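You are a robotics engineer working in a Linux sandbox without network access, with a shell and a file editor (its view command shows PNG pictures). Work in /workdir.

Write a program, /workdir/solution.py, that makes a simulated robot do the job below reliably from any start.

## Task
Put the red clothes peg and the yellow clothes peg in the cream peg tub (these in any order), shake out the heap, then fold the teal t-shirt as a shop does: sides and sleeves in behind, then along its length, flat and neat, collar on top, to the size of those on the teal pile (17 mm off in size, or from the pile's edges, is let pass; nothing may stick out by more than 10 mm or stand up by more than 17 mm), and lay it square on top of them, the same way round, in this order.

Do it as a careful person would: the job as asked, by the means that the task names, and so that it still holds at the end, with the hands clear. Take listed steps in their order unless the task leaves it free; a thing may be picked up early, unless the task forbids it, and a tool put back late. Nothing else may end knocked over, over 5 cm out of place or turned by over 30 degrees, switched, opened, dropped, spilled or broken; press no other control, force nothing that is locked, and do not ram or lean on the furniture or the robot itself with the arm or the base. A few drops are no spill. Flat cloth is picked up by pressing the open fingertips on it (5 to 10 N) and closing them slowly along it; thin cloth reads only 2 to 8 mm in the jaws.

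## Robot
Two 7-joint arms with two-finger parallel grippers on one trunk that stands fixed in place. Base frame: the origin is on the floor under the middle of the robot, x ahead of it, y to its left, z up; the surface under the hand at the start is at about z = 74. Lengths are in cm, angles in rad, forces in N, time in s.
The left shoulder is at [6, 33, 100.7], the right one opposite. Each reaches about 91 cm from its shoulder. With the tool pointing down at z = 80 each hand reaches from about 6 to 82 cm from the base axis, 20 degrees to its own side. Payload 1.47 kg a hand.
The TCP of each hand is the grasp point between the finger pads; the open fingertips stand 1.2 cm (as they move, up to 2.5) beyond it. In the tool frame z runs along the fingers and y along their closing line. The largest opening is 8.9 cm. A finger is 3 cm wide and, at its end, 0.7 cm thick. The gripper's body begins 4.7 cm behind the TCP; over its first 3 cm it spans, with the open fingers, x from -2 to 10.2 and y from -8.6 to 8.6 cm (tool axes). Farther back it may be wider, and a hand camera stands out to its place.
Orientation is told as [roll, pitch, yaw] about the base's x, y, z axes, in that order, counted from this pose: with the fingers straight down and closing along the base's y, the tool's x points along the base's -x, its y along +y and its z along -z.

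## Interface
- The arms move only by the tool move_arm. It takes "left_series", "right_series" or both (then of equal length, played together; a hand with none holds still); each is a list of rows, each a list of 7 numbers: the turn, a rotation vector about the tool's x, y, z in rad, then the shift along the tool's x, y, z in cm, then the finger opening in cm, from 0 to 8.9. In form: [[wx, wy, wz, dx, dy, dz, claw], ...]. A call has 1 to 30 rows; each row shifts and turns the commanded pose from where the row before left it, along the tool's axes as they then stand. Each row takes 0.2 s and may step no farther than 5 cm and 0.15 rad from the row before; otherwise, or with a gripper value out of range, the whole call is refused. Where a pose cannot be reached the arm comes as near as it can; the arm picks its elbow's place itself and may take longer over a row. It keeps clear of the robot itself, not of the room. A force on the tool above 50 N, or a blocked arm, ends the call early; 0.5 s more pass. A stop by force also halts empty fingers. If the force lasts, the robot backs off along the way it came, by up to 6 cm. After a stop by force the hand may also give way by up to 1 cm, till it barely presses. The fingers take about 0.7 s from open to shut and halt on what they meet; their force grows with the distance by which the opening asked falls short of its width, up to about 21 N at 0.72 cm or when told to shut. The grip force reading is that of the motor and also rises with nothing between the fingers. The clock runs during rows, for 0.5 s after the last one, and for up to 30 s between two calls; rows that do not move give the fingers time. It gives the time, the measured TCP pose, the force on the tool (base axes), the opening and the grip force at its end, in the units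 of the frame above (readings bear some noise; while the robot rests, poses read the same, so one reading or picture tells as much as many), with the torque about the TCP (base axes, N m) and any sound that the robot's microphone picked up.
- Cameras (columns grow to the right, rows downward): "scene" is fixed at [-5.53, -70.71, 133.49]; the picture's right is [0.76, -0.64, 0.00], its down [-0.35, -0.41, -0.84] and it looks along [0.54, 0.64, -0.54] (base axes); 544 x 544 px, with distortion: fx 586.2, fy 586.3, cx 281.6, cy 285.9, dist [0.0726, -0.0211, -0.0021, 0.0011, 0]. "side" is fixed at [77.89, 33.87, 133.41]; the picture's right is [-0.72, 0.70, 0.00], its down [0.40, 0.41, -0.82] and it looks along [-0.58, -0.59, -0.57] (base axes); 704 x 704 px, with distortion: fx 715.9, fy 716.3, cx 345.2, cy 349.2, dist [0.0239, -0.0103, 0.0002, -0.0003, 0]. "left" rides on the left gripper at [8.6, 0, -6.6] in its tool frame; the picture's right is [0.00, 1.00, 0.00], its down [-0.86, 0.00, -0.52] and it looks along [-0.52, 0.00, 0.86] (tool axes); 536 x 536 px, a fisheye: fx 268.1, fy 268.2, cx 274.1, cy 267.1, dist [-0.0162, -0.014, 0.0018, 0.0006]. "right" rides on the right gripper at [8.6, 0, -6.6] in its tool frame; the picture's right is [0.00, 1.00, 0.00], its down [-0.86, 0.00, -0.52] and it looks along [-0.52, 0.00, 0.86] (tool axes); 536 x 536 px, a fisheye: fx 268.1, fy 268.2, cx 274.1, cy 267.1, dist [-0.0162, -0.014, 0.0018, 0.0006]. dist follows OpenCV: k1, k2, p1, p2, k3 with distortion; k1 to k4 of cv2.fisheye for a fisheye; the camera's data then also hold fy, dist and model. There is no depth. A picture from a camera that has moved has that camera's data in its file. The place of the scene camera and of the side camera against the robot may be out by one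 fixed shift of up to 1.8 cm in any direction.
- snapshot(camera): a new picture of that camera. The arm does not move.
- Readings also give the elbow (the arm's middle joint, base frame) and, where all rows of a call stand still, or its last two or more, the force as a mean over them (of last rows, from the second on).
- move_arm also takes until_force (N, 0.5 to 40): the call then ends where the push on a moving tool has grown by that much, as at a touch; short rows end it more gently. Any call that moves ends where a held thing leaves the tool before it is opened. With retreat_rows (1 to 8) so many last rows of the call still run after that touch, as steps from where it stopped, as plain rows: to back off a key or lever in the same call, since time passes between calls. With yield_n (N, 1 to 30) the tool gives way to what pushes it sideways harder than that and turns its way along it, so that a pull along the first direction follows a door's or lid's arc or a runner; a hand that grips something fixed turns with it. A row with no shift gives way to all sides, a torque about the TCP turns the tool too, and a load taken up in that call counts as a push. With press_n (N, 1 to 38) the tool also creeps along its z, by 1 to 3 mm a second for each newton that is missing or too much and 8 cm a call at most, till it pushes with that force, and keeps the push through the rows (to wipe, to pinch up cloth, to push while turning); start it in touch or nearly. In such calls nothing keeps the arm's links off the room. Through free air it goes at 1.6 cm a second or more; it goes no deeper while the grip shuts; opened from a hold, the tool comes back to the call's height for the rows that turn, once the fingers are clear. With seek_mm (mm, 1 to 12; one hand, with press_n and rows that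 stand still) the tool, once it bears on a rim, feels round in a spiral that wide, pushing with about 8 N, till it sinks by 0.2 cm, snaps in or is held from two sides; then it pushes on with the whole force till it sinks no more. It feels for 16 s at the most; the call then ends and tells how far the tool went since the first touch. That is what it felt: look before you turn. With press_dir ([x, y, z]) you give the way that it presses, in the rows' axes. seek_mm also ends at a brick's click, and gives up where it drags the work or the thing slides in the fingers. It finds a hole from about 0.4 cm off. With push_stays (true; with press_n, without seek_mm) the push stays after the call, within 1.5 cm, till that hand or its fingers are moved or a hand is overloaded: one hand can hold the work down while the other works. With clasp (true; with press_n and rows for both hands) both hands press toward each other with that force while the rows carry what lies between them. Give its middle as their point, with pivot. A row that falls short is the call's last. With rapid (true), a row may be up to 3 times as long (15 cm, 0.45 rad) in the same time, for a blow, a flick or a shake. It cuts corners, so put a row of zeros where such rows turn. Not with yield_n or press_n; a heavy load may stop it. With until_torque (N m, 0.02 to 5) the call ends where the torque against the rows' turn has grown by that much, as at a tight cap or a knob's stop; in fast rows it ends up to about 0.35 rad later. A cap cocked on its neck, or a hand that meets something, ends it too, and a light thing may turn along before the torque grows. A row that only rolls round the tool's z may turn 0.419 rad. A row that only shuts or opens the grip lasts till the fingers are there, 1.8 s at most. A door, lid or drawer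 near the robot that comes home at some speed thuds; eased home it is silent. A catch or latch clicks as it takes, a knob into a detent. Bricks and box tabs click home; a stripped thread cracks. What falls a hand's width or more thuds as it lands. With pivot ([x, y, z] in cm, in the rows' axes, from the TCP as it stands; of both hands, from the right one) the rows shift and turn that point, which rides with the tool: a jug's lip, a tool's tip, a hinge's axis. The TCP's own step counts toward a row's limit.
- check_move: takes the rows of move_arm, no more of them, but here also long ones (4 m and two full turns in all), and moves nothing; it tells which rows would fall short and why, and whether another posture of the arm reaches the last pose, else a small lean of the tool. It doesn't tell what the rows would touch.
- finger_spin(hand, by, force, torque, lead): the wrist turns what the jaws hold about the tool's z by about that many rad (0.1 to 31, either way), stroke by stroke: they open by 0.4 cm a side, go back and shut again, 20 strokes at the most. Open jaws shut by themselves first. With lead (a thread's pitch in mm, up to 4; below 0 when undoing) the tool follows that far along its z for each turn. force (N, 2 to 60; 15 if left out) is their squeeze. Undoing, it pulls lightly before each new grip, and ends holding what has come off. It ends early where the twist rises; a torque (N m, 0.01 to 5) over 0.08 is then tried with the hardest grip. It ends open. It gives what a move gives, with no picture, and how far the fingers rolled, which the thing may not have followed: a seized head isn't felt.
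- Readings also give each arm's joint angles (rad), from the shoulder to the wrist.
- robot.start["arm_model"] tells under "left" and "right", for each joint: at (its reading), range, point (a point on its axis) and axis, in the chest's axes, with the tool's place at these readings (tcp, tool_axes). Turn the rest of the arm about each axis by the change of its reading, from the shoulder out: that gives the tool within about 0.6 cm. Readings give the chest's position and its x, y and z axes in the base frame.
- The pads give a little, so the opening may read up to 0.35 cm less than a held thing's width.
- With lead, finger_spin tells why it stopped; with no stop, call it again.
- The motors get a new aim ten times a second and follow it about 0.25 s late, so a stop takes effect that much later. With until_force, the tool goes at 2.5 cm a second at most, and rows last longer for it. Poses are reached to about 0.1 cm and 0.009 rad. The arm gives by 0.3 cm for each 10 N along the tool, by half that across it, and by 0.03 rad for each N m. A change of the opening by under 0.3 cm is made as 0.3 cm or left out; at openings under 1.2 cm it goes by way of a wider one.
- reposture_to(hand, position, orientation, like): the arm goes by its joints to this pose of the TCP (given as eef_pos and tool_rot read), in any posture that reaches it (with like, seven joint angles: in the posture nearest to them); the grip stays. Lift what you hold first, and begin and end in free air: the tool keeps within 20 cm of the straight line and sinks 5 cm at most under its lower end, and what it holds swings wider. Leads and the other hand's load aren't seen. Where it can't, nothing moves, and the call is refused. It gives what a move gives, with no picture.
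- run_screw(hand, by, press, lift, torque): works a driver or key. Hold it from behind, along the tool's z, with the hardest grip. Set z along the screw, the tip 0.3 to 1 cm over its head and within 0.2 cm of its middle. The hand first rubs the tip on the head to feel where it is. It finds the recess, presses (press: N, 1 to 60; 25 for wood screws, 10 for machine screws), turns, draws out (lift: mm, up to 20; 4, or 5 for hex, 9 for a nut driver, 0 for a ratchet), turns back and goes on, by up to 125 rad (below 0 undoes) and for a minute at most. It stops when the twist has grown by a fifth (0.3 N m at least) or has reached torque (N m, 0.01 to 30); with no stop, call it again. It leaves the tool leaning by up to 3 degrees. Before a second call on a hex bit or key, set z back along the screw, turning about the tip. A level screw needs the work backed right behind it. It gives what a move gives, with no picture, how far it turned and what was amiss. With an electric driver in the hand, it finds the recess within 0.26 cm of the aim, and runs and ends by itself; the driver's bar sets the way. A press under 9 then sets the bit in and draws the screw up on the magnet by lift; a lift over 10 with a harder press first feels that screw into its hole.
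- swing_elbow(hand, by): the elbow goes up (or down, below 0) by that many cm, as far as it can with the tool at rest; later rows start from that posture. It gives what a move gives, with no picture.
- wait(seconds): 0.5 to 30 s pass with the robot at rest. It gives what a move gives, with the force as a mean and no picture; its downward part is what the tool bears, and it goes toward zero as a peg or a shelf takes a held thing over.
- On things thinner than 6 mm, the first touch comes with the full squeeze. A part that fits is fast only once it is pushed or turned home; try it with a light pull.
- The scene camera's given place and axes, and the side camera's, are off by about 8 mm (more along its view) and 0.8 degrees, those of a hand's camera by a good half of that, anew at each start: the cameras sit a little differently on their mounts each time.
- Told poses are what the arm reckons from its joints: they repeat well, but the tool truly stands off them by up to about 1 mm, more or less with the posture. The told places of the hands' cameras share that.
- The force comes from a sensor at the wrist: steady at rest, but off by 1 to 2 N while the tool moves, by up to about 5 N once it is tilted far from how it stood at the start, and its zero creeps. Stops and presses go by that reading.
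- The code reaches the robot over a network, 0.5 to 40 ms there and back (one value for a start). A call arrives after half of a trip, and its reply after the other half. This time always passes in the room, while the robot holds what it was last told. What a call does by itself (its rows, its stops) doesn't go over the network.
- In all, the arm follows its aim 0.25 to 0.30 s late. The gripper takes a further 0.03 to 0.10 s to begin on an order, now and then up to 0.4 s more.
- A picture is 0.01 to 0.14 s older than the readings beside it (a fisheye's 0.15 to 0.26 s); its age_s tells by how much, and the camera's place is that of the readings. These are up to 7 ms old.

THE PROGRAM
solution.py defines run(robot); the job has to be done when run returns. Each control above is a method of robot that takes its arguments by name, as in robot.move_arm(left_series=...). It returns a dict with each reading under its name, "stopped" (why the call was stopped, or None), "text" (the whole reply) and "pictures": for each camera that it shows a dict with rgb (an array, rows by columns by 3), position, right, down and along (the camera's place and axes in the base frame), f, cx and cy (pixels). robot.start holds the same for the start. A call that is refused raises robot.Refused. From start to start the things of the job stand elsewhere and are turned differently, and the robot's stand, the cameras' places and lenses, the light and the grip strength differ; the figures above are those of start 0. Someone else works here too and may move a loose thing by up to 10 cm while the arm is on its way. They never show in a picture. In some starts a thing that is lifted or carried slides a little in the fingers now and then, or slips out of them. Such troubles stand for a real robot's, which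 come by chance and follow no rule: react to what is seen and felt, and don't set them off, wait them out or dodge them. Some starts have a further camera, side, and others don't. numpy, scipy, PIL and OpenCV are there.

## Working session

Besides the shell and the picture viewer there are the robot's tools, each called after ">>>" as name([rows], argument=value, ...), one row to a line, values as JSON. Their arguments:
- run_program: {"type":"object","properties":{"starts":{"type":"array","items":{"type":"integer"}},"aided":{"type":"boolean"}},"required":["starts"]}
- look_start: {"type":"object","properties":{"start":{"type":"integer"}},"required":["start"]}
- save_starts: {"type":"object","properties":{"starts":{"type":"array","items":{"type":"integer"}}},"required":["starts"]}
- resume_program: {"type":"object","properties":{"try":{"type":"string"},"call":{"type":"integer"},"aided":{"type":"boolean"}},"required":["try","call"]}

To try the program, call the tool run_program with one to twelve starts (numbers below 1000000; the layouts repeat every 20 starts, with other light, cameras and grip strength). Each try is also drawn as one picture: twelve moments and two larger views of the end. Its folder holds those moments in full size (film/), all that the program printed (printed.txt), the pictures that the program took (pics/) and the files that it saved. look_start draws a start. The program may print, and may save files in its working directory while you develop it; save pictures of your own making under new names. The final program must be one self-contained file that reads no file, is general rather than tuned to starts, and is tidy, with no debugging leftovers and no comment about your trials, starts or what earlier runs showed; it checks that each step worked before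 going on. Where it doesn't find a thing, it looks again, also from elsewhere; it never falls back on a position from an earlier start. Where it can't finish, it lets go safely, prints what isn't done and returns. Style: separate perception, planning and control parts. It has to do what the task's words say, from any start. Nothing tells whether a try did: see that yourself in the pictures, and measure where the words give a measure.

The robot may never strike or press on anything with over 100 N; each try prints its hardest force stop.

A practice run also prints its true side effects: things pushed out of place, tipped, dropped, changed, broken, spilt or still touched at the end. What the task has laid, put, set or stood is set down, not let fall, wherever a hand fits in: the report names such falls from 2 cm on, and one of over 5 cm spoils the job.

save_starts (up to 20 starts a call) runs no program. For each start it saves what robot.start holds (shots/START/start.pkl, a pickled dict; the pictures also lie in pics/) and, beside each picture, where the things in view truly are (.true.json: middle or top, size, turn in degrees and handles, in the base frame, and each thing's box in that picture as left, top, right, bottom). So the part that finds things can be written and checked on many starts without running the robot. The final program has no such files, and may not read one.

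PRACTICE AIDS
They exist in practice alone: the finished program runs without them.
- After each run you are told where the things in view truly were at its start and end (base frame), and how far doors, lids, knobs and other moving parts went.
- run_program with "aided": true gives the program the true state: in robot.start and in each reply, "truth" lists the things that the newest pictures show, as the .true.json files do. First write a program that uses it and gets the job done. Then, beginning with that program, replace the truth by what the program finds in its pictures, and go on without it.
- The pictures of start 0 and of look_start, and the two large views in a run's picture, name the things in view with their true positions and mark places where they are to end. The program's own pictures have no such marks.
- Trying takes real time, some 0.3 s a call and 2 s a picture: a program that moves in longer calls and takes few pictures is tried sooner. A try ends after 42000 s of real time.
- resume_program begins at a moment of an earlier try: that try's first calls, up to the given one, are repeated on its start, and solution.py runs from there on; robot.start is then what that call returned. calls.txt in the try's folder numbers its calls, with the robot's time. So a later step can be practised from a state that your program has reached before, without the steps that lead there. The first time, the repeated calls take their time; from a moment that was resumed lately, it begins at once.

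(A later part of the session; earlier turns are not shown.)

```bash
cd /workdir; d=$(ls -d runs/006*); echo $d; sed -E 's/err=[^F]*F=/F=/' $d/log.txt | cut -c1-230; ls $d
```

```text
runs/006_start0
frame [54.   0.8] [-0.98396185 -0.17837905] [array([15.5, -1.7]), array([-15.5,   1.7]), array([21.7, 20.6]), array([-21.6,  29.8]), array([-0. , 17.4])]
#1 t=28.1 rt=5 n=5 l [52.5, 14.63, 82.49, 4.78, 0.01, -0.0] F=[0.3, 0.1, -0.2] gap=3.39 g=0.0 {'rapid': True}  
#1 t=28.1 rt=5 n=5 r [54.44, -13.05, 82.39, 1.65, 0.0, -0.0] F=[0.4, 0.0, 0.0] gap=3.36 g=0.1 {'rapid': True}  
#2 t=29.8 rt=13 n=2 l [52.56, 14.68, 77.12, 4.78, 0.01, -0.0] F=[0.0, -0.1, 0.0] gap=3.39 g=0.1   
#2 t=29.8 rt=13 n=2 r [54.46, -13.04, 77.01, 1.64, 0.0, 0.0] F=[0.3, -0.1, -0.2] gap=3.36 g=0.1   
#3 t=31.7 rt=33 n=7 l [51.31, 14.65, 76.73, 4.78, 0.0, -0.01] F=[1.5, 0.1, 4.5] gap=0.28 g=5.3 {'press_n': 6}  
#3 t=31.7 rt=33 n=7 r [53.15, -13.13, 76.69, 1.64, 0.0, -0.0] F=[1.7, -0.2, 4.0] gap=0.24 g=21.1 {'press_n': 6}  
#4 snap left {'own_corners': [[51.2, 16.3, 75.2], [53.2, -14.1, 74.9], [28.5, -25.8, 75.1], [29.9, 18.5, 75.2]], 'neck': [37.0, -2.3, 74.6], 'lies_open': 0.67, 'top_z': 77.5}
#5 snap right {'own_corners': [[51.2, 16.3, 75.2], [53.2, -14.1, 74.9], [28.5, -25.8, 75.1], [29.9, 18.5, 75.2]], 'neck': [37.0, -2.3, 74.6], 'lies_open': 0.67, 'top_z': 77.5}
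#6 t=34.3 rt=46 n=9 l [30.2, 12.03, 121.94, 4.72, 0.0, -0.0] F=[-0.5, -0.1, -0.2] gap=0.28 g=5.6 {'rapid': True}  
#6 t=34.3 rt=46 n=9 r [30.02, -16.03, 121.76, 1.57, 0.0, 0.0] F=[-0.4, 0.2, -0.4] gap=0.24 g=20.7 {'rapid': True}  
#7 snap side {'own_corners': [[30.2, 13.7, 120.4], [30.0, -17.0, 120.0], [30.0, -21.1, 84.8], [29.4, 16.6, 85.9]], 'neck': [25.8, -2.9, 78.9], 'lies_open': 0.21, 'top_z': 121.1}
#8 t=38.1 rt=62 n=15 l [62.74, 12.16, 77.06, 4.72, 0.0, 0.0] F=[-0.1, -0.3, -0.3] gap=0.28 g=6.0   
#8 t=38.1 rt=62 n=15 r [62.78, -16.19, 77.09, 1.57, 0.0, 0.0] F=[0.2, -0.1, -0.1] gap=0.24 g=20.3   
#9 t=39.8 rt=17 n=5 l [64.25, 12.15, 84.9, 4.72, 0.0, 0.0] F=[0.2, 0.2, -1.6] gap=3.46 g=0.1   
#9 t=39.8 rt=17 n=5 r [64.32, -16.16, 84.96, 1.57, -0.0, 0.0] F=[0.2, 0.0, -0.9] gap=3.53 g=0.0   
#10 t=42.3 rt=5 n=6 l [42.97, 11.13, 112.08, 3.14, -0.0, -0.0] F=[0.0, -0.1, -0.2] gap=8.86 g=0.1 {'rapid': True}  
#10 t=42.3 rt=5 n=6 r [43.01, -15.03, 112.01, 3.14, -0.0, -0.0] F=[0.4, 0.1, -0.2] gap=8.89 g=0.0 {'rapid': True}  
#11 snap left {'own_corners': [[64.0, 14.2, 75.0], [63.1, -17.1, 75.3], [34.3, -23.1, 74.1], [31.2, 18.1, 74.1]], 'neck': [26.8, -3.7, 74.2], 'lies_open': 0.89, 'top_z': 77.1}
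#12 snap right {'own_corners': [[64.0, 14.2, 75.0], [63.1, -17.1, 75.3], [34.3, -23.1, 74.1], [31.2, 18.1, 74.1]], 'neck': [26.8, -3.7, 74.2], 'lies_open': 0.89, 'top_z': 77.1}
frame [63.55 -1.45] [-0.99813103 -0.06111006] [array([15.6, -1.4]), array([-15.6,   1.4]), array([21.5, 31.1]), array([-19.8,  30.5]), array([ 0. , 36.8])]
#13 t=44.4 rt=4 n=6 l [62.4, 13.61, 82.57, 3.2, -0.0, -0.0] F=[0.0, -0.3, 0.4] gap=3.36 g=0.1 {'rapid': True}  
#13 t=44.4 rt=4 n=6 r [32.11, 17.05, 82.4, 3.2, 0.0, 0.0] F=[0.1, -0.2, 0.1] gap=3.36 g=0.0 {'rapid': True}  
#14 t=46.0 rt=18 n=2 l [62.4, 13.59, 77.1, 3.2, -0.0, -0.0] F=[0.2, -0.1, -0.1] gap=3.36 g=0.0   
#14 t=46.0 rt=18 n=2 r [32.15, 17.11, 77.16, 3.2, 0.0, -0.0] F=[0.1, 0.1, -0.1] gap=3.36 g=0.1   
#15 t=48.0 rt=36 n=7 l [62.66, 12.19, 76.72, 3.2, -0.0, -0.01] F=[0.0, 1.9, 5.7] gap=0.28 g=5.0 {'press_n': 6}  
#15 t=48.0 rt=36 n=7 r [32.26, 15.85, 76.74, 3.2, 0.01, -0.0] F=[0.2, 1.1, 5.6] gap=0.32 g=20.8 {'press_n': 6}  
#16 snap left {'own_corners': [[63.8, 12.2, 74.8], [63.2, -16.9, 75.4], [34.3, -23.1, 74.1], [31.4, 15.9, 74.1]], 'neck': [26.8, -3.7, 74.2], 'lies_open': 0.87, 'top_z': 77.1}
#17 snap right {'own_corners': [[63.8, 12.2, 74.8], [63.2, -16.9, 75.4], [34.3, -23.1, 74.1], [31.4, 15.9, 74.1]], 'neck': [26.8, -3.7, 74.2], 'lies_open': 0.87, 'top_z': 77.1}
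#18 t=50.7 rt=46 n=10 l [62.77, 4.51, 77.3, 3.2, -0.0, 0.0] F=[-0.4, 0.0, 0.4] gap=0.28 g=4.9 {'rapid': True}  
#18 t=50.7 rt=46 n=10 r [33.12, -2.65, 77.42, 3.2, -0.01, 0.0] F=[0.8, 0.5, 1.8] gap=0.32 g=20.3 {'rapid': True}  
#19 snap left {'own_corners': [[63.8, 4.5, 75.4], [63.2, -16.9, 75.4], [34.3, -23.1, 74.1], [32.3, -2.7, 74.8]], 'neck': [27.0, -3.9, 74.2], 'lies_open': 0.68, 'top_z': 78.3}
#20 snap right {'own_corners': [[63.8, 4.5, 75.4], [63.2, -16.9, 75.4], [34.3, -23.1, 74.1], [32.3, -2.7, 74.8]], 'neck': [27.0, -3.9, 74.2], 'lies_open': 0.68, 'top_z': 78.3}
#21 snap side {'own_corners': [[63.8, 4.5, 75.4], [63.2, -16.9, 75.4], [34.3, -23.1, 74.1], [32.3, -2.7, 74.8]], 'neck': [27.0, -3.9, 74.2], 'lies_open': 0.68, 'top_z': 78.3}
#22 t=53.6 rt=96 n=5 l [62.9, 3.04, 85.23, 3.2, -0.0, 0.0] F=[0.2, 0.1, -0.2] gap=3.46 g=0.0   
#22 t=53.6 rt=96 n=5 r [33.23, -4.12, 85.35, 3.2, -0.01, 0.0] F=[0.1, 0.0, -0.3] gap=3.53 g=0.2   
#23 t=54.9 rt=9 n=3 r [34.83, -17.0, 99.87, 3.2, -0.01, 0.0] F=[0.3, 0.1, 0.3] gap=3.53 g=0.0 {'rapid': True}  
#23 t=54.9 rt=9 n=3 l [54.95, 12.9, 99.65, 3.2, -0.0, 0.0] F=[-0.3, -0.1, 0.3] gap=3.46 g=0.1 {'rapid': True}  
#24 t=56.1 rt=4 n=3 l [42.99, 10.89, 111.69, 3.14, -0.0, 0.0] F=[-0.1, -0.2, -0.2] gap=8.89 g=0.1 {'rapid': True}  
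#24 t=56.1 rt=4 n=3 r [42.89, -15.03, 111.84, 3.14, -0.01, 0.01] F=[0.5, 0.1, 0.0] gap=8.89 g=0.0 {'rapid': True}  
#25 snap left {'own_corners': [[64.4, 4.4, 76.5], [63.1, -17.0, 75.3], [34.3, -23.1, 74.1], [32.5, -2.5, 75.2]], 'neck': [27.0, -3.8, 74.2], 'lies_open': 0.69, 'top_z': 78.4}
#26 snap right {'own_corners': [[64.4, 4.4, 76.5], [63.1, -17.0, 75.3], [34.3, -23.1, 74.1], [32.5, -2.5, 75.2]], 'neck': [27.0, -3.8, 74.2], 'lies_open': 0.69, 'top_z': 78.4}
#27 t=58.2 rt=6 n=6 r [61.21, -17.02, 82.23, 3.2, -0.01, -0.0] F=[0.4, -0.2, -0.2] gap=3.36 g=0.1 {'rapid': True}  
#27 t=58.2 rt=6 n=6 l [34.95, -22.15, 82.06, 3.21, -0.0, 0.0] F=[0.1, 0.2, -0.1] gap=3.39 g=0.0 {'rapid': True}  
#28 t=59.1 rt=21 n=2 r [61.22, -17.0, 76.93, 3.2, -0.01, -0.0] F=[0.4, -0.1, 0.4] gap=3.36 g=0.0   
#28 t=59.1 rt=21 n=2 l [34.96, -22.2, 76.91, 3.21, -0.0, 0.0] F=[0.8, -0.8, 7.2] gap=3.39 g=0.1   
#29 t=61.1 rt=92 n=7 r [61.29, -15.62, 76.68, 3.2, -0.01, -0.0] F=[0.0, -1.6, 5.6] gap=0.35 g=21.2 {'press_n': 6}  
#29 t=61.1 rt=92 n=7 l [34.93, -20.82, 76.96, 3.21, -0.01, 0.0] F=[0.2, -1.6, 4.3] gap=0.32 g=6.0 {'press_n': 6}  
#30 snap right {'own_corners': [[64.6, 4.0, 76.5], [62.4, -15.6, 75.1], [34.1, -21.1, 74.2], [32.7, -2.6, 75.2]], 'neck': [27.0, -3.9, 74.2], 'lies_open': 0.67, 'top_z': 78.4}
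#31 snap left {'own_corners': [[64.6, 4.0, 76.5], [62.4, -15.6, 75.1], [34.1, -21.1, 74.2], [32.7, -2.6, 75.2]], 'neck': [27.0, -3.9, 74.2], 'lies_open': 0.67, 'top_z': 78.4}
#32 t=63.9 rt=50 n=10 r [60.58, -6.48, 77.3, 3.2, -0.5, -0.03] F=[-0.6, -1.2, 0.3] gap=0.35 g=21.2 {'rapid': True}  
#32 t=63.9 rt=50 n=10 l [33.97, -4.42, 77.59, 3.21, -0.49, -0.03] F=[-0.4, -1.0, 0.4] gap=0.28 g=6.0 {'rapid': True}  
#33 snap right {'own_corners': [[64.6, 4.1, 76.5], [61.8, -7.2, 76.0], [33.3, -5.9, 75.2], [32.7, -2.6, 75.2]], 'neck': [27.1, -3.9, 74.2], 'lies_open': 0.53, 'top_z': 78.5}
#34 snap left {'own_corners': [[64.6, 4.1, 76.5], [61.8, -7.2, 76.0], [33.3, -5.9, 75.2], [32.7, -2.6, 75.2]], 'neck': [27.1, -3.9, 74.2], 'lies_open': 0.53, 'top_z': 78.5}
#35 snap side {'own_corners': [[64.6, 4.1, 76.5], [61.8, -7.2, 76.0], [33.2, -5.9, 75.2], [32.7, -2.6, 75.2]], 'neck': [27.1, -3.9, 74.2], 'lies_open': 0.53, 'top_z': 78.5}
#36 t=66.7 rt=39 n=5 l [33.93, -3.04, 85.7, 3.21, -0.49, -0.03] F=[-0.8, -0.8, 0.2] gap=3.46 g=0.1   
#36 t=66.7 rt=39 n=5 r [60.54, -4.97, 85.33, 3.2, -0.5, -0.03] F=[-0.3, -0.6, 0.4] gap=3.43 g=0.0   
#37 t=68.6 rt=3 n=3 l [35.06, 12.97, 100.11, 3.21, -0.49, -0.03] F=[-0.7, -0.8, 0.3] gap=3.46 g=0.1 {'rapid': True}  
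#37 t=68.6 rt=3 n=3 r [54.89, -16.92, 99.54, 3.2, -0.5, -0.03] F=[-0.4, -1.0, 0.2] gap=3.43 g=0.2 {'rapid': True}  
#38 t=70.5 rt=3 n=3 l [42.97, 10.89, 112.02, 3.14, 0.0, -0.0] F=[0.0, 0.1, -0.2] gap=8.86 g=0.1 {'rapid': True}  
#38 t=70.5 rt=3 n=3 r [42.97, -14.94, 111.59, 3.15, -0.0, 0.0] F=[0.3, 0.2, -0.1] gap=8.86 g=0.0 {'rapid': True}  
#39 snap left {'own_corners': [[64.6, 4.1, 76.5], [61.6, -6.4, 76.1], [33.4, -6.0, 75.7], [32.6, -1.4, 75.4]], 'neck': [27.1, -3.9, 74.2], 'lies_open': 0.54, 'top_z': 78.4}
#40 snap right {'own_corners': [[64.6, 4.1, 76.5], [61.6, -6.4, 76.1], [33.4, -6.0, 75.7], [32.6, -1.4, 75.4]], 'neck': [27.1, -3.9, 74.2], 'lies_open': 0.54, 'top_z': 78.4}
#41 t=72.1 rt=3 n=5 l [62.19, 5.37, 82.71, 4.77, 0.0, 0.0] F=[0.9, -0.2, 1.0] gap=3.57 g=0.1 {'rapid': True}  
#41 t=72.1 rt=3 n=5 r [63.01, -7.53, 82.39, 1.64, -0.0, 0.0] F=[0.9, 0.2, 1.7] gap=3.6 g=0.1 {'rapid': True}  
#42 t=73.0 rt=10 n=2 l [62.09, 5.44, 77.13, 4.77, 0.01, 0.0] F=[0.3, 0.0, 1.2] gap=3.57 g=0.1   
#42 t=73.0 rt=10 n=2 r [62.81, -7.54, 76.91, 1.63, 0.0, 0.0] F=[-1.0, -0.3, 7.9] gap=3.67 g=1.4   
#43 t=75.0 rt=42 n=7 l [60.7, 5.35, 77.0, 4.77, 0.01, -0.01] F=[1.7, 0.6, 5.2] gap=0.56 g=3.6 {'press_n': 6}  
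#43 t=75.0 rt=42 n=7 r [61.37, -7.53, 76.98, 1.63, 0.0, -0.0] F=[1.7, -0.2, 4.8] gap=0.45 g=20.8 {'press_n': 6}  
#44 snap left {'own_corners': [[62.0, 3.7, 74.5], [61.2, -6.3, 75.2], [33.8, -6.0, 75.7], [33.0, -1.5, 75.4]], 'neck': [27.1, -3.9, 74.2], 'lies_open': 0.53, 'top_z': 78.4}
#45 snap right {'own_corners': [[62.0, 3.7, 74.5], [61.2, -6.3, 75.2], [33.8, -6.0, 75.7], [33.0, -1.5, 75.4]], 'neck': [27.1, -3.9, 74.2], 'lies_open': 0.53, 'top_z': 78.4}
#46 t=80.8 rt=124 n=13 l [36.44, 3.84, 78.32, 4.77, 0.03, -0.39] F=[-0.1, -0.3, 0.7] gap=0.28 g=20.8 {'rapid': True}  
#46 t=80.8 rt=124 n=13 r [37.25, -9.3, 78.26, 1.63, 0.02, -0.39] F=[0.4, 0.3, -0.6] gap=0.38 g=20.8 {'rapid': True}  
#47 snap left {'own_corners': [[38.4, 2.2, 76.4], [37.8, -8.0, 76.5], [33.8, -6.0, 75.7], [33.1, -1.5, 75.4]], 'neck': [27.1, -3.9, 74.2], 'lies_open': 0.32, 'top_z': 78.8}
#48 snap side {'own_corners': [[38.4, 2.2, 76.4], [37.8, -8.0, 76.5], [33.8, -6.0, 75.7], [33.1, -1.5, 75.4]], 'neck': [27.1, -3.9, 74.2], 'lies_open': 0.32, 'top_z': 78.8}
#49 t=83.0 rt=37 n=5 l [34.96, 3.62, 86.27, 4.77, 0.03, -0.39] F=[-0.5, -0.5, -0.1] gap=3.46 g=0.2   
#49 t=83.0 rt=37 n=5 r [35.83, -9.37, 86.31, 1.63, 0.02, -0.39] F=[0.3, 0.6, -0.5] gap=3.53 g=0.0   
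#50 t=85.7 rt=17 n=7 l [38.11, 10.81, 111.89, 3.14, 0.0, 0.01] F=[0.1, -0.1, -0.2] gap=8.89 g=0.2 {'rapid': True}  
#50 t=85.7 rt=17 n=7 r [37.95, -14.99, 111.88, 3.15, -0.0, 0.01] F=[0.5, 0.2, -0.2] gap=8.86 g=0.1 {'rapid': True}  
#51 snap left {'own_corners': [[39.1, 1.0, 77.6], [37.0, -8.8, 75.7], [33.6, -5.6, 75.7], [33.1, -1.6, 75.4]], 'neck': [27.1, -3.9, 74.2], 'lies_open': 0.32, 'top_z': 79.1}
#52 snap right {'own_corners': [[39.1, 1.0, 77.6], [37.0, -8.8, 75.7], [33.6, -5.6, 75.7], [33.1, -1.6, 75.4]], 'neck': [27.1, -3.9, 74.2], 'lies_open': 0.32, 'top_z': 79.1}
#53 snap side {'own_corners': [[39.1, 1.0, 77.6], [37.0, -8.8, 75.7], [33.6, -5.6, 75.7], [33.1, -1.6, 75.4]], 'neck': [27.1, -3.9, 74.2], 'lies_open': 0.32, 'top_z': 79.1}
{'name': 'teal t-shirt', 'centre': [37.9, -3.3, 75.3], 'corners': [[26.8, 5.4, 76.0], [25.0, -14.2, 75.5], [49.5, -12.1, 76.0], [46.8, 7.6, 75.6]], 'top_z': 79.1, 'own_corners': [[39.1, 1.0, 77.6], [37.0, -8.8, 75.7], [33.6, -5.6,
calls.txt
film
film.png
log.txt
pics
printed.txt
solution.py
v_flat_left.pkl
v_flat_left.png
v_flat_right.pkl
v_flat_right.png
v_h1_side.pkl
v_h1_side.png
v_l_left.pkl
v_l_left.png
v_l_right.pkl
v_l_right.png
v_l_side.pkl
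v_l_side.png
v_la_left.pkl
v_la_left.png
v_la_side.pkl
v_la_side.png
v_lp_left.pkl
v_lp_left.png
v_lp_right.pkl
v_lp_right.png
v_p1_left.pkl
v_p1_left.png
v_p1_right.pkl
v_p1_right.png
v_s0_left.pkl
v_s0_left.png
v_s0_right.pkl
v_s0_right.png
v_s0a_left.pkl
v_s0a_left.png
v_s0a_right.pkl
v_s0a_right.png
v_s0a_side.pkl
v_s0a_side.png
v_s0p_left.pkl
v_s0p_left.png
v_s0p_right.pkl
v_s0p_right.png
v_s1_left.pkl
v_s1_left.png
v_s1_right.pkl
v_s1_right.png
v_s1a_left.pkl
v_s1a_left.png
v_s1a_right.pkl
v_s1a_right.png
v_s1a_side.pkl
v_s1a_side.png
v_s1p_left.pkl
v_s1p_left.png
v_s1p_right.pkl
v_s1p_right.png
```

```bash
cd /workdir; cat dev/base.py; cat dev/e4.py; cat mk.sh; cat tv.py mont.py; ls runs; ls runs/006_start0; cat runs/006_start0/calls.txt
```

```text
import numpy as np, cv2, time, pickle
from scipy.spatial.transform import Rotation as Rot, Slerp

TABLE=74.0
DOWN=np.diag([-1.,1.,-1.])
def project(pic,P):
    P=np.asarray(P,float); d=P-np.asarray(pic['position'])
    x=d@np.asarray(pic['right']); y=d@np.asarray(pic['down']); z=d@np.asarray(pic['along'])
    k=pic['dist']
    if pic['model']=='fisheye':
        r=np.hypot(x,y)+1e-9; t=np.arctan2(r,z); t2=t*t
        s=t*(1+t2*(k[0]+t2*(k[1]+t2*(k[2]+t2*k[3]))))/r
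        u,v=x*s,y*s; ok=t<1.15
    else:
        zz=np.maximum(z,1e-3); a,b=x/zz,y/zz; r2=a*a+b*b
        g=1+r2*(k[0]+r2*(k[1]+r2*k[4]))
        u=a*g+2*k[2]*a*b+k[3]*(r2+2*a*a); v=b*g+k[2]*(r2+2*b*b)+2*k[3]*a*b
        ok=(z>1)&(r2<1)
    u=u*pic['f']+pic['cx']; v=v*pic['fy']+pic['cy']
    return np.stack([np.where(ok,u,-1e4),np.where(ok,v,-1e4)],-1)
def topview(pic,z=TABLE,x0=5,x1=95,y0=-85,y1=65,res=0.15):
    # rows: x from far to near, columns: y from left to right
    X,Y=np.meshgrid(np.arange(x1,x0,-res),np.arange(y1,y0,-res),indexing='ij')
    uv=project(pic,np.stack([X,Y,np.full_like(X,z)],-1)).astype(np.float32)
    return cv2.remap(pic['rgb'],uv[...,0],uv[...,1],cv2.INTER_LINEAR)
def grid(im,x1=95,y1=65,res=0.15,step=10):
    im=im.copy()
    for x in range(-100,200,step):
        r=int(round((x1-x)/res))
        if 0<=r<im.shape[0]: im[r,::3]=(255,255,255); cv2.putText(im,str(x),(0,r-2),0,0.4,(255,0,0),1)
    for y in range(-100,200,step):
        c=int(round((y1-y)/res))
        if 0<=c<im.shape[1]: im[::3,c]=(255,255,255); cv2.putText(im,str(y),(c+2,12),0,0.4,(255,0,0),1)
    return im

HANDS=('left','right')
def frame(pose):
    return (Rot.from_rotvec([pose[4],pose[5],0])*Rot.from_rotvec([0,0,pose[3]])).as_matrix()@DOWN
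def unframe(R,near):
    z=R[:,2]; ax=np.cross([0,0,-1.],z); s=np.linalg.norm(ax)
    t=ax/s*np.arctan2(s,-z[2]) if s>1e-9 else np.zeros(3)
    M=Rot.from_rotvec(-t).as_matrix()@R@DOWN
    yaw=np.arctan2(M[1,0],M[0,0])
    return near+(yaw-near+np.pi)%(2*np.pi)-np.pi,t[0],t[1]
LOG=None
def log(*a):
    global LOG
    if LOG is None: LOG=open('log.txt','w')
    print(*a,file=LOG,flush=True)
class Body:
    def __init__(s,robot):
        s.robot=robot; s.r=robot.start; s.aim={}; s.n=0
        for h in HANDS:
            p=s.r[h+'_eef_pos']; az=np.arctan2(p[1]-(33 if h=='left' else -33),p[0]-6)
            j7=s.r[h+'_joint angles'][6]*(1 if h=='left' else -1)
            s.aim[h]=np.array([0,0,0,az+np.pi+j7,0,0,s.r[h+'_finger_gap'] if s.r[h+'_finger_gap']>1 else 0.]); s.sync(h)
    def measured(s,h):
        R=Rot.from_euler('xyz',s.r[h+'_tool_rot']).as_matrix()@DOWN
        return np.array([*s.r[h+'_eef_pos'],*unframe(R,s.aim[h][3]),s.aim[h][6]])
    def sync(s,h): s.aim[h]=s.measured(h)
    def pose(s,h,at=None,z=None,yaw=None,tilt=None,claw=None,by=None,base=None):
        q=(s.aim[h] if base is None else base).copy()
        if at is not None: q[:len(at)]=at
        if z is not None: q[2]=z
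        if by is not None: q[:3]+=by
        if yaw is not None: q[3]=yaw
        if tilt is not None: q[4:6]=tilt
        if claw is not None: q[6]=claw
        return q
    def rows(s,h,path):
        out=[]; a=s.aim[h]
        for b in path:
            Ra=frame(a)
            out.append([*Rot.from_matrix(Ra.T@frame(b)).as_rotvec(),*(Ra.T@(b[:3]-a[:3])),float(np.clip(b[6],0,8.9))]); a=b
        return [[float(v) for v in r] for r in out]
    def play(s,paths,**opt):
        n=len(next(iter(paths.values())))
        for i in range(0,n,30):
            t0=time.time()
            s.r=s.robot.move_arm(**{h+'_series':s.rows(h,p[i:i+30]) for h,p in paths.items()},**opt); s.n+=1
            for h,p in paths.items():
                s.aim[h]=p[i:i+30][-1].copy(); m=s.measured(h); e=m-s.aim[h]
                log(f"#{s.n} t={s.r['time']} rt={time.time()-t0:.0f} n={len(p[i:i+30])} {h[0]} {np.round(m[:6],2).tolist()} err={np.round(e[:3],2).tolist()} F={s.r[h+'_ft_force']} gap={s.r[h+'_finger_gap']} g={s.r[h+'_grip_force']} {opt or ''} {s.r['stopped'] or ''}",
                    ' | '.join(l for l in s.r['text'].split('\n') if not l.startswith(('time','left_','right_','chest')) and 'joints allow' not in l))
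                if s.r['stopped'] or 'press_n' in opt or np.abs(e[:3]).max()>0.5 or np.abs(e[3:6]).max()>0.05: s.sync(h)
            if s.r['stopped']: return False
        return True
    def line(s,goals,step=4.,turn=0.14,rows=1):
        keys={h:np.vstack([s.aim[h],np.atleast_2d(g)]) for h,g in goals.items()}
        cost=np.max([np.maximum(np.linalg.norm(np.diff(k[:,:3],axis=0),axis=1)/step,
              (np.abs(np.diff(k[:,3]))+np.linalg.norm(np.diff(k[:,4:6],axis=0),axis=1))/turn) for k in keys.values()],axis=0)+1e-6
        c=np.r_[0,np.cumsum(cost)]; n=max(rows,int(np.ceil(c[-1])))
        t=np.linspace(0,c[-1],n+1)[1:]
        return {h:np.stack([np.interp(t,c,k[:,j]) for j in range(7)],1) for h,k in keys.items()}
    def move(s,goals,step=4.,turn=0.14,rows=1,**opt):
        return s.play(s.line(goals,step,turn,rows),**opt)
    def fast(s,goals): return s.move(goals,8,0.35,rapid=True)
    def claw(s,hands,w,rows=1,**opt): return s.move({h:s.pose(h,claw=w) for h in hands},rows=rows,**opt)
    def snap(s,cam,tag=None):
        r=s.robot.snapshot(camera=cam); s.n+=1
        t=[t for t in r.get('truth',[]) if t['name']=='teal t-shirt']
        log(f'#{s.n} snap',cam,{k:t[0][k] for k in ('own_corners','neck','lies_open','top_z') if k in t[0]} if t else '')
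        p=r['pictures'][cam]
        if tag:
            pickle.dump(dict(p,truth=r.get('truth'),tool=s.measured(cam) if cam in HANDS else None),open(f'v_{tag}_{cam}.pkl','wb'))
            cv2.imwrite(f'v_{tag}_{cam}.png',p['rgb'][...,::-1])
        return p
    def shirt(s):
        t=[t for t in s.r.get('truth',[]) if t['name']=='teal t-shirt']
        return t[0] if t else None
PI=np.pi
L,R_='left','right'

import os
def start_no(): return int(os.getcwd().split('start')[-1].split('_')[0])
def ext(w): return np.sqrt(5.5**2-(3.55-(8.9-w)/2)**2)-3.0
def yaw_for(h,p,direction):
    """yaw that puts the camera on the side `direction` (angle)"""
    az=np.arctan2(p[1]-(33 if h=='left' else -33),p[0]-6)
    return az+(direction+PI-az)%(2*PI)
def pinch(b,spots,w=4.,force=7,close_rows=4,above=8):
    """spots: hand -> (x,y,yaw[,tx,ty])"""
    top={h:b.pose(h,at=[s[0],s[1],TABLE+ext(w)+above],yaw=s[2],tilt=s[3:5] if len(s)>3 else [0,0],claw=w) for h,s in spots.items()}
    b.fast(top)
    b.move({h:b.pose(h,z=TABLE+ext(w)+0.5) for h in spots},step=3)
    b.play({h:np.array([b.pose(h,claw=c) for c in [w]*3+list(np.linspace(w,0,close_rows+1)[1:])]) for h in spots},press_n=force)
    return {h:b.r[h+'_finger_gap'] for h in spots}
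def survey(b,tag,c=(45,0)):
    b.fast({L:[b.pose(L,z=max(b.aim[L][2],95),claw=8.9),b.pose(L,at=[c[0],c[1]+13,112],yaw=PI,tilt=[0,0],claw=8.9)],
            R_:[b.pose(R_,z=max(b.aim[R_][2],95),claw=8.9),b.pose(R_,at=[c[0],c[1]-13,112],yaw=PI,tilt=[0,0],claw=8.9)]})
    return b.snap(L,tag),b.snap(R_,tag)
def unit(v): v=np.asarray(v,float); return v/np.linalg.norm(v)
def ang(v): return np.arctan2(v[1],v[0])
def lean(d,a):
    """tilt vector: fingers point toward horizontal direction d by angle a"""
    return np.array([d[1],-d[0]])*a
def edge_pinch(b,spots,w=3.4,force=6,floor=TABLE,above=6,tag=None):
    """spots: hand -> (m, n, camera direction); the finger at m stays put, the other sweeps in along n"""
    top={h:b.pose(h,at=[*(m-n*w/2),floor+ext(w)+above],yaw=yaw_for(h,m,ang(c)),tilt=[0,0],claw=w) for h,(m,n,c) in spots.items()}
    b.fast(top)
    b.move({h:b.pose(h,z=floor+ext(w)+0.6) for h in spots},step=3)
    cl=[w,w,*np.linspace(w,1.4,4)[1:],0,0]; sh=[0,0.01,*np.linspace(0,(w-1.4)/2,4)[1:],w/2-0.2,w/2-0.19]
    b.play({h:np.array([b.pose(h,claw=c,by=[*(n*s),0]) for c,s in zip(cl,sh)]) for h,(m,n,_) in spots.items()},press_n=force)
    if tag:
        for h in spots: b.snap(h,tag)
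def arc(b,land,n,rise=0.8,h1=1.2,tilt=0.,rows=10):
    paths={}
    for h,q in land.items():
        a=b.aim[h]; r=np.linalg.norm(q-a[:2])/2; P=[]
        for t in np.linspace(0,1,rows+1)[1:]:
            s=(1-np.cos(PI*t))/2; tl=tilt*t
            tip=np.array([*(a[:2]+(q-a[:2])*s),a[2]-2.43+(TABLE+h1-a[2]+2.43)*t+rise*r*np.sin(PI*t)])
            p=b.pose(h,tilt=lean(-n,tl)); p[:3]=tip-2.43*frame(p)[:,2]; P.append(p)
        paths[h]=np.array(P)
    b.play(paths,rapid=True)
def let_go(b,hands,w=3.5,away=(0,0),up=8):
    b.play({h:np.array([b.pose(h,claw=w,by=[0,0,0.02]),b.pose(h,claw=w,by=[0,0,0.04]),b.pose(h,claw=w,by=[away[0]*.5,away[1]*.5,1]),b.pose(h,claw=w,by=[away[0],away[1],up/2]),b.pose(h,claw=w,by=[away[0],away[1],up])]) for h in hands})
def shirt_frame(b):
    t=b.shirt(); C=np.array(t['own_corners'])[:,:2]; N=np.array(t['neck'][:2])
    o=C[:2].mean(0); v=unit(N-o); u=np.array([v[1],-v[0]])
    H=sorted(C[:2],key=lambda p:-p@u); S=sorted(C[2:],key=lambda p:-p@u)
    log('frame',o,v,[np.round([(p-o)@u,(p-o)@v],1) for p in [*H,*S,N]])
    return o,u,v,H,S,N
def run(robot):
    b=Body(robot); sg={L:1,R_:-1}
    o,u,v,H,S,N=shirt_frame(b)
    u=unit(H[0]-H[1]); v=np.array([-u[1],u[0]])
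    edge_pinch(b,{h:(p-sg[h]*u*1.7+v*2.2,v,sg[h]*u) for h,p in zip(HANDS,H)},tag='p1')
    half=np.linalg.norm(b.aim[L][:2]-b.aim[R_][:2])/2+0.2; yc=-2
    Y={L:1.5*PI,R_:0.5*PI}
    b.move({h:[b.pose(h,at=[45,yc+sg[h]*half,92],yaw=Y[h]),b.pose(h,at=[30,yc+sg[h]*half,122],yaw=Y[h])] for h in HANDS},step=6,rapid=True)
    b.snap('side','h1')
    b.move({h:[b.pose(h,at=[x,yc+sg[h]*half,z]) for x,z in [(22,119),(28,114),(56,84),(63,77.5)]] for h in HANDS},step=4.5)
    let_go(b,HANDS,away=(1.5,0))
    survey(b,'flat',(43,yc))
    if b.shirt()['lies_open']<0.8: return
    o,u,v,H,S,N=shirt_frame(b)
        far,near=(L,R_) if s>0 else (R_,L); n=-s*u
        m={far:H[i]+n*2.2+v*1.7,near:S[i]+n*2.8-v*0.8}
        edge_pinch(b,{far:(m[far],n,-v),near:(m[near],n,-v)},tag=f's{i}p')
        arc(b,{h:p+n*(2*(s*(p-o)@u-9.45)-0.6) for h,p in m.items()},n,tilt=0.5*i,h1=1.2+0.4*i)
        b.snap(far,f's{i}a');b.snap(near,f's{i}a');b.snap('side',f's{i}a')
        let_go(b,HANDS,away=n*1.5)
        b.fast({near:b.pose(near,at=[35,yc-s*15,100]),far:b.pose(far,at=[55,yc+s*15,100])})
        survey(b,f's{i}',(43,yc))
    t=b.shirt(); o2=np.array(t['own_corners'])[:2,:2].mean(0); N=np.array(t['neck'][:2])
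    Ltot=(N-o2)@v+1.2; vf=Ltot-22.9
    m={h:o2+sg[h]*u*6.5+v*2.4 for h in HANDS}
    edge_pinch(b,{h:(m[h],v,sg[h]*u) for h in HANDS},w=3.6,tag='lp')
    arc(b,{h:p+v*(2*(vf-2.4)-1.3) for h,p in m.items()},v,tilt=0.4,h1=2.2,rows=13)
    b.snap(L,'la');b.snap('side','la')
    let_go(b,HANDS,away=v*1.5)
    survey(b,'l',(38,yc));b.snap('side','l')
    log(b.shirt())
#!/bin/bash
cat dev/base.py "$@" > solution.py
import sys; sys.path.insert(0,'dev')
from base import *
from mont import mont
import glob
def tv(f,res=0.16,box=(10,80,-40,35),z=74.3,truth=True):
    p=pickle.load(open(f,'rb'))
    x0,x1,y0,y1=box
    im=topview(p,z,x0,x1,y0,y1,res)[...,::-1].copy()
    for t in (p.get('truth') or []) if truth else []:
        if t['name']=='teal t-shirt' and 'own_corners' in t:
            for q,c in zip(t['own_corners']+[t['neck']],[(0,0,255),(0,0,255),(255,0,255),(255,0,255),(255,255,255)]):
                cv2.circle(im,(int((y1-q[1])/res),int((x1-q[0])/res)),3,c,1)
    cv2.putText(im,f.replace('runs/','').replace('.pkl',''),(3,14),0,0.5,(0,255,255),1)
    return im
if __name__=='__main__':
    mont([tv(f) for f in sys.argv[3:]],size=int(sys.argv[1]),cols=int(sys.argv[2]))
import sys,cv2,numpy as np,os
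def mont(files,out='pics/t.png',size=500,cols=4):
    ims=[]
    for f in files:
        im=cv2.imread(f) if isinstance(f,str) else f
        h,w=im.shape[:2]; s=size/max(h,w)
        im=cv2.resize(im,(int(w*s),int(h*s)),interpolation=cv2.INTER_AREA)
        c=np.zeros((size,size,3),np.uint8); c[:im.shape[0],:im.shape[1]]=im
        if isinstance(f,str): cv2.putText(c,f.replace('runs/','').replace('/pics','').replace('.png',''),(3,14),0,0.5,(0,255,255),1)
        ims.append(c)
    cols=min(cols,len(ims))
    while len(ims)%cols: ims.append(np.zeros_like(ims[0]))
    cv2.imwrite(out,np.vstack([np.hstack(ims[i:i+cols]) for i in range(0,len(ims),cols)]))
if __name__=='__main__': mont(sys.argv[3:],size=int(sys.argv[1]),cols=int(sys.argv[2]))
002_start0
003_start0
003_start9
004_start0
004_start1
004_start10
004_start13
004_start14
004_start15
004_start16
004_start4
004_start5
004_start7
004_start8
004_start9
005_start0
005_start1
005_start10
005_start11
005_start2
005_start3
005_start4
005_start5
005_start6
005_start7
005_start8
005_start9
006_start0
calls.txt
film
film.png
log.txt
pics
printed.txt
solution.py
v_flat_left.pkl
v_flat_left.png
v_flat_right.pkl
v_flat_right.png
v_h1_side.pkl
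v_h1_side.png
v_l_left.pkl
v_l_left.png
v_l_right.pkl
v_l_right.png
v_l_side.pkl
v_l_side.png
v_la_left.pkl
v_la_left.png
v_la_side.pkl
v_la_side.png
v_lp_left.pkl
v_lp_left.png
v_lp_right.pkl
v_lp_right.png
v_p1_left.pkl
v_p1_left.png
v_p1_right.pkl
v_p1_right.png
v_s0_left.pkl
v_s0_left.png
v_s0_right.pkl
v_s0_right.png
v_s0a_left.pkl
v_s0a_left.png
v_s0a_right.pkl
v_s0a_right.png
v_s0a_side.pkl
v_s0a_side.png
v_s0p_left.pkl
v_s0p_left.png
v_s0p_right.pkl
v_s0p_right.png
v_s1_left.pkl
v_s1_left.png
v_s1_right.pkl
v_s1_right.png
v_s1a_left.pkl
v_s1a_left.png
v_s1a_right.pkl
v_s1a_right.png
v_s1a_side.pkl
v_s1a_side.png
v_s1p_left.pkl
v_s1p_left.png
v_s1p_right.pkl
v_s1p_right.png
1 2.4 s move_arm
2 2.4 s snapshot
3 2.5 s snapshot
4 4.4 s move_arm
5 5.6 s move_arm
6 12.5 s move_arm
7 12.5 s snapshot
8 12.6 s snapshot
9 14.9 s move_arm
10 16.7 s move_arm
11 16.7 s snapshot
12 16.8 s snapshot
13 16.9 s snapshot
14 17.6 s move_arm
15 17.6 s snapshot
16 17.7 s snapshot
17 17.8 s snapshot
18 21.9 s move_arm
19 21.9 s snapshot
20 23.1 s move_arm
21 25.8 s move_arm
22 28.1 s move_arm
23 29.8 s move_arm
24 31.7 s move_arm
25 31.8 s snapshot
26 31.8 s snapshot
27 34.3 s move_arm
28 34.3 s snapshot
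29 38.1 s move_arm
30 39.8 s move_arm
31 42.3 s move_arm
32 42.3 s snapshot
33 42.3 s snapshot
34 44.4 s move_arm
35 46.0 s move_arm
36 48.0 s move_arm
37 48.0 s snapshot
38 48.0 s snapshot
39 50.7 s move_arm
40 50.8 s snapshot
41 50.8 s snapshot
42 50.8 s snapshot
43 53.6 s move_arm
44 54.9 s move_arm
45 56.1 s move_arm
46 56.2 s snapshot
47 56.2 s snapshot
48 58.2 s move_arm
49 59.1 s move_arm
50 61.1 s move_arm
51 61.1 s snapshot
52 61.1 s snapshot
53 63.9 s move_arm
54 63.9 s snapshot
55 63.9 s snapshot
56 64.0 s snapshot
57 66.7 s move_arm
58 68.6 s move_arm
59 70.5 s move_arm
60 70.5 s snapshot
61 70.5 s snapshot
62 72.1 s move_arm
63 73.0 s move_arm
64 75.0 s move_arm
65 75.0 s snapshot
66 75.0 s snapshot
67 80.8 s move_arm
68 80.8 s snapshot
69 80.9 s snapshot
70 83.0 s move_arm
71 85.7 s move_arm
72 85.7 s snapshot
73 85.7 s snapshot
74 85.8 s snapshot
```

```bash
cd /workdir; R=runs/006_start0; python3 tv.py 480 4 $R/v_flat_left.pkl $R/v_flat_right.pkl $R/v_s0_left.pkl $R/v_s0_right.pkl $R/v_s1_left.pkl $R/v_s1_right.pkl $R/v_l_left.pkl $R/v_l_right.pkl; cp pics/t.png pics/a.png; python3 mont.py 480 4 $R/v_h1_side.png $R/v_s0a_side.png $R/v_s1a_side.png $R/v_la_side.png $R/v_l_side.png $R/v_s0a_left.png $R/v_s1a_left.png $R/v_la_left.png
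```

```text
(no output)
```

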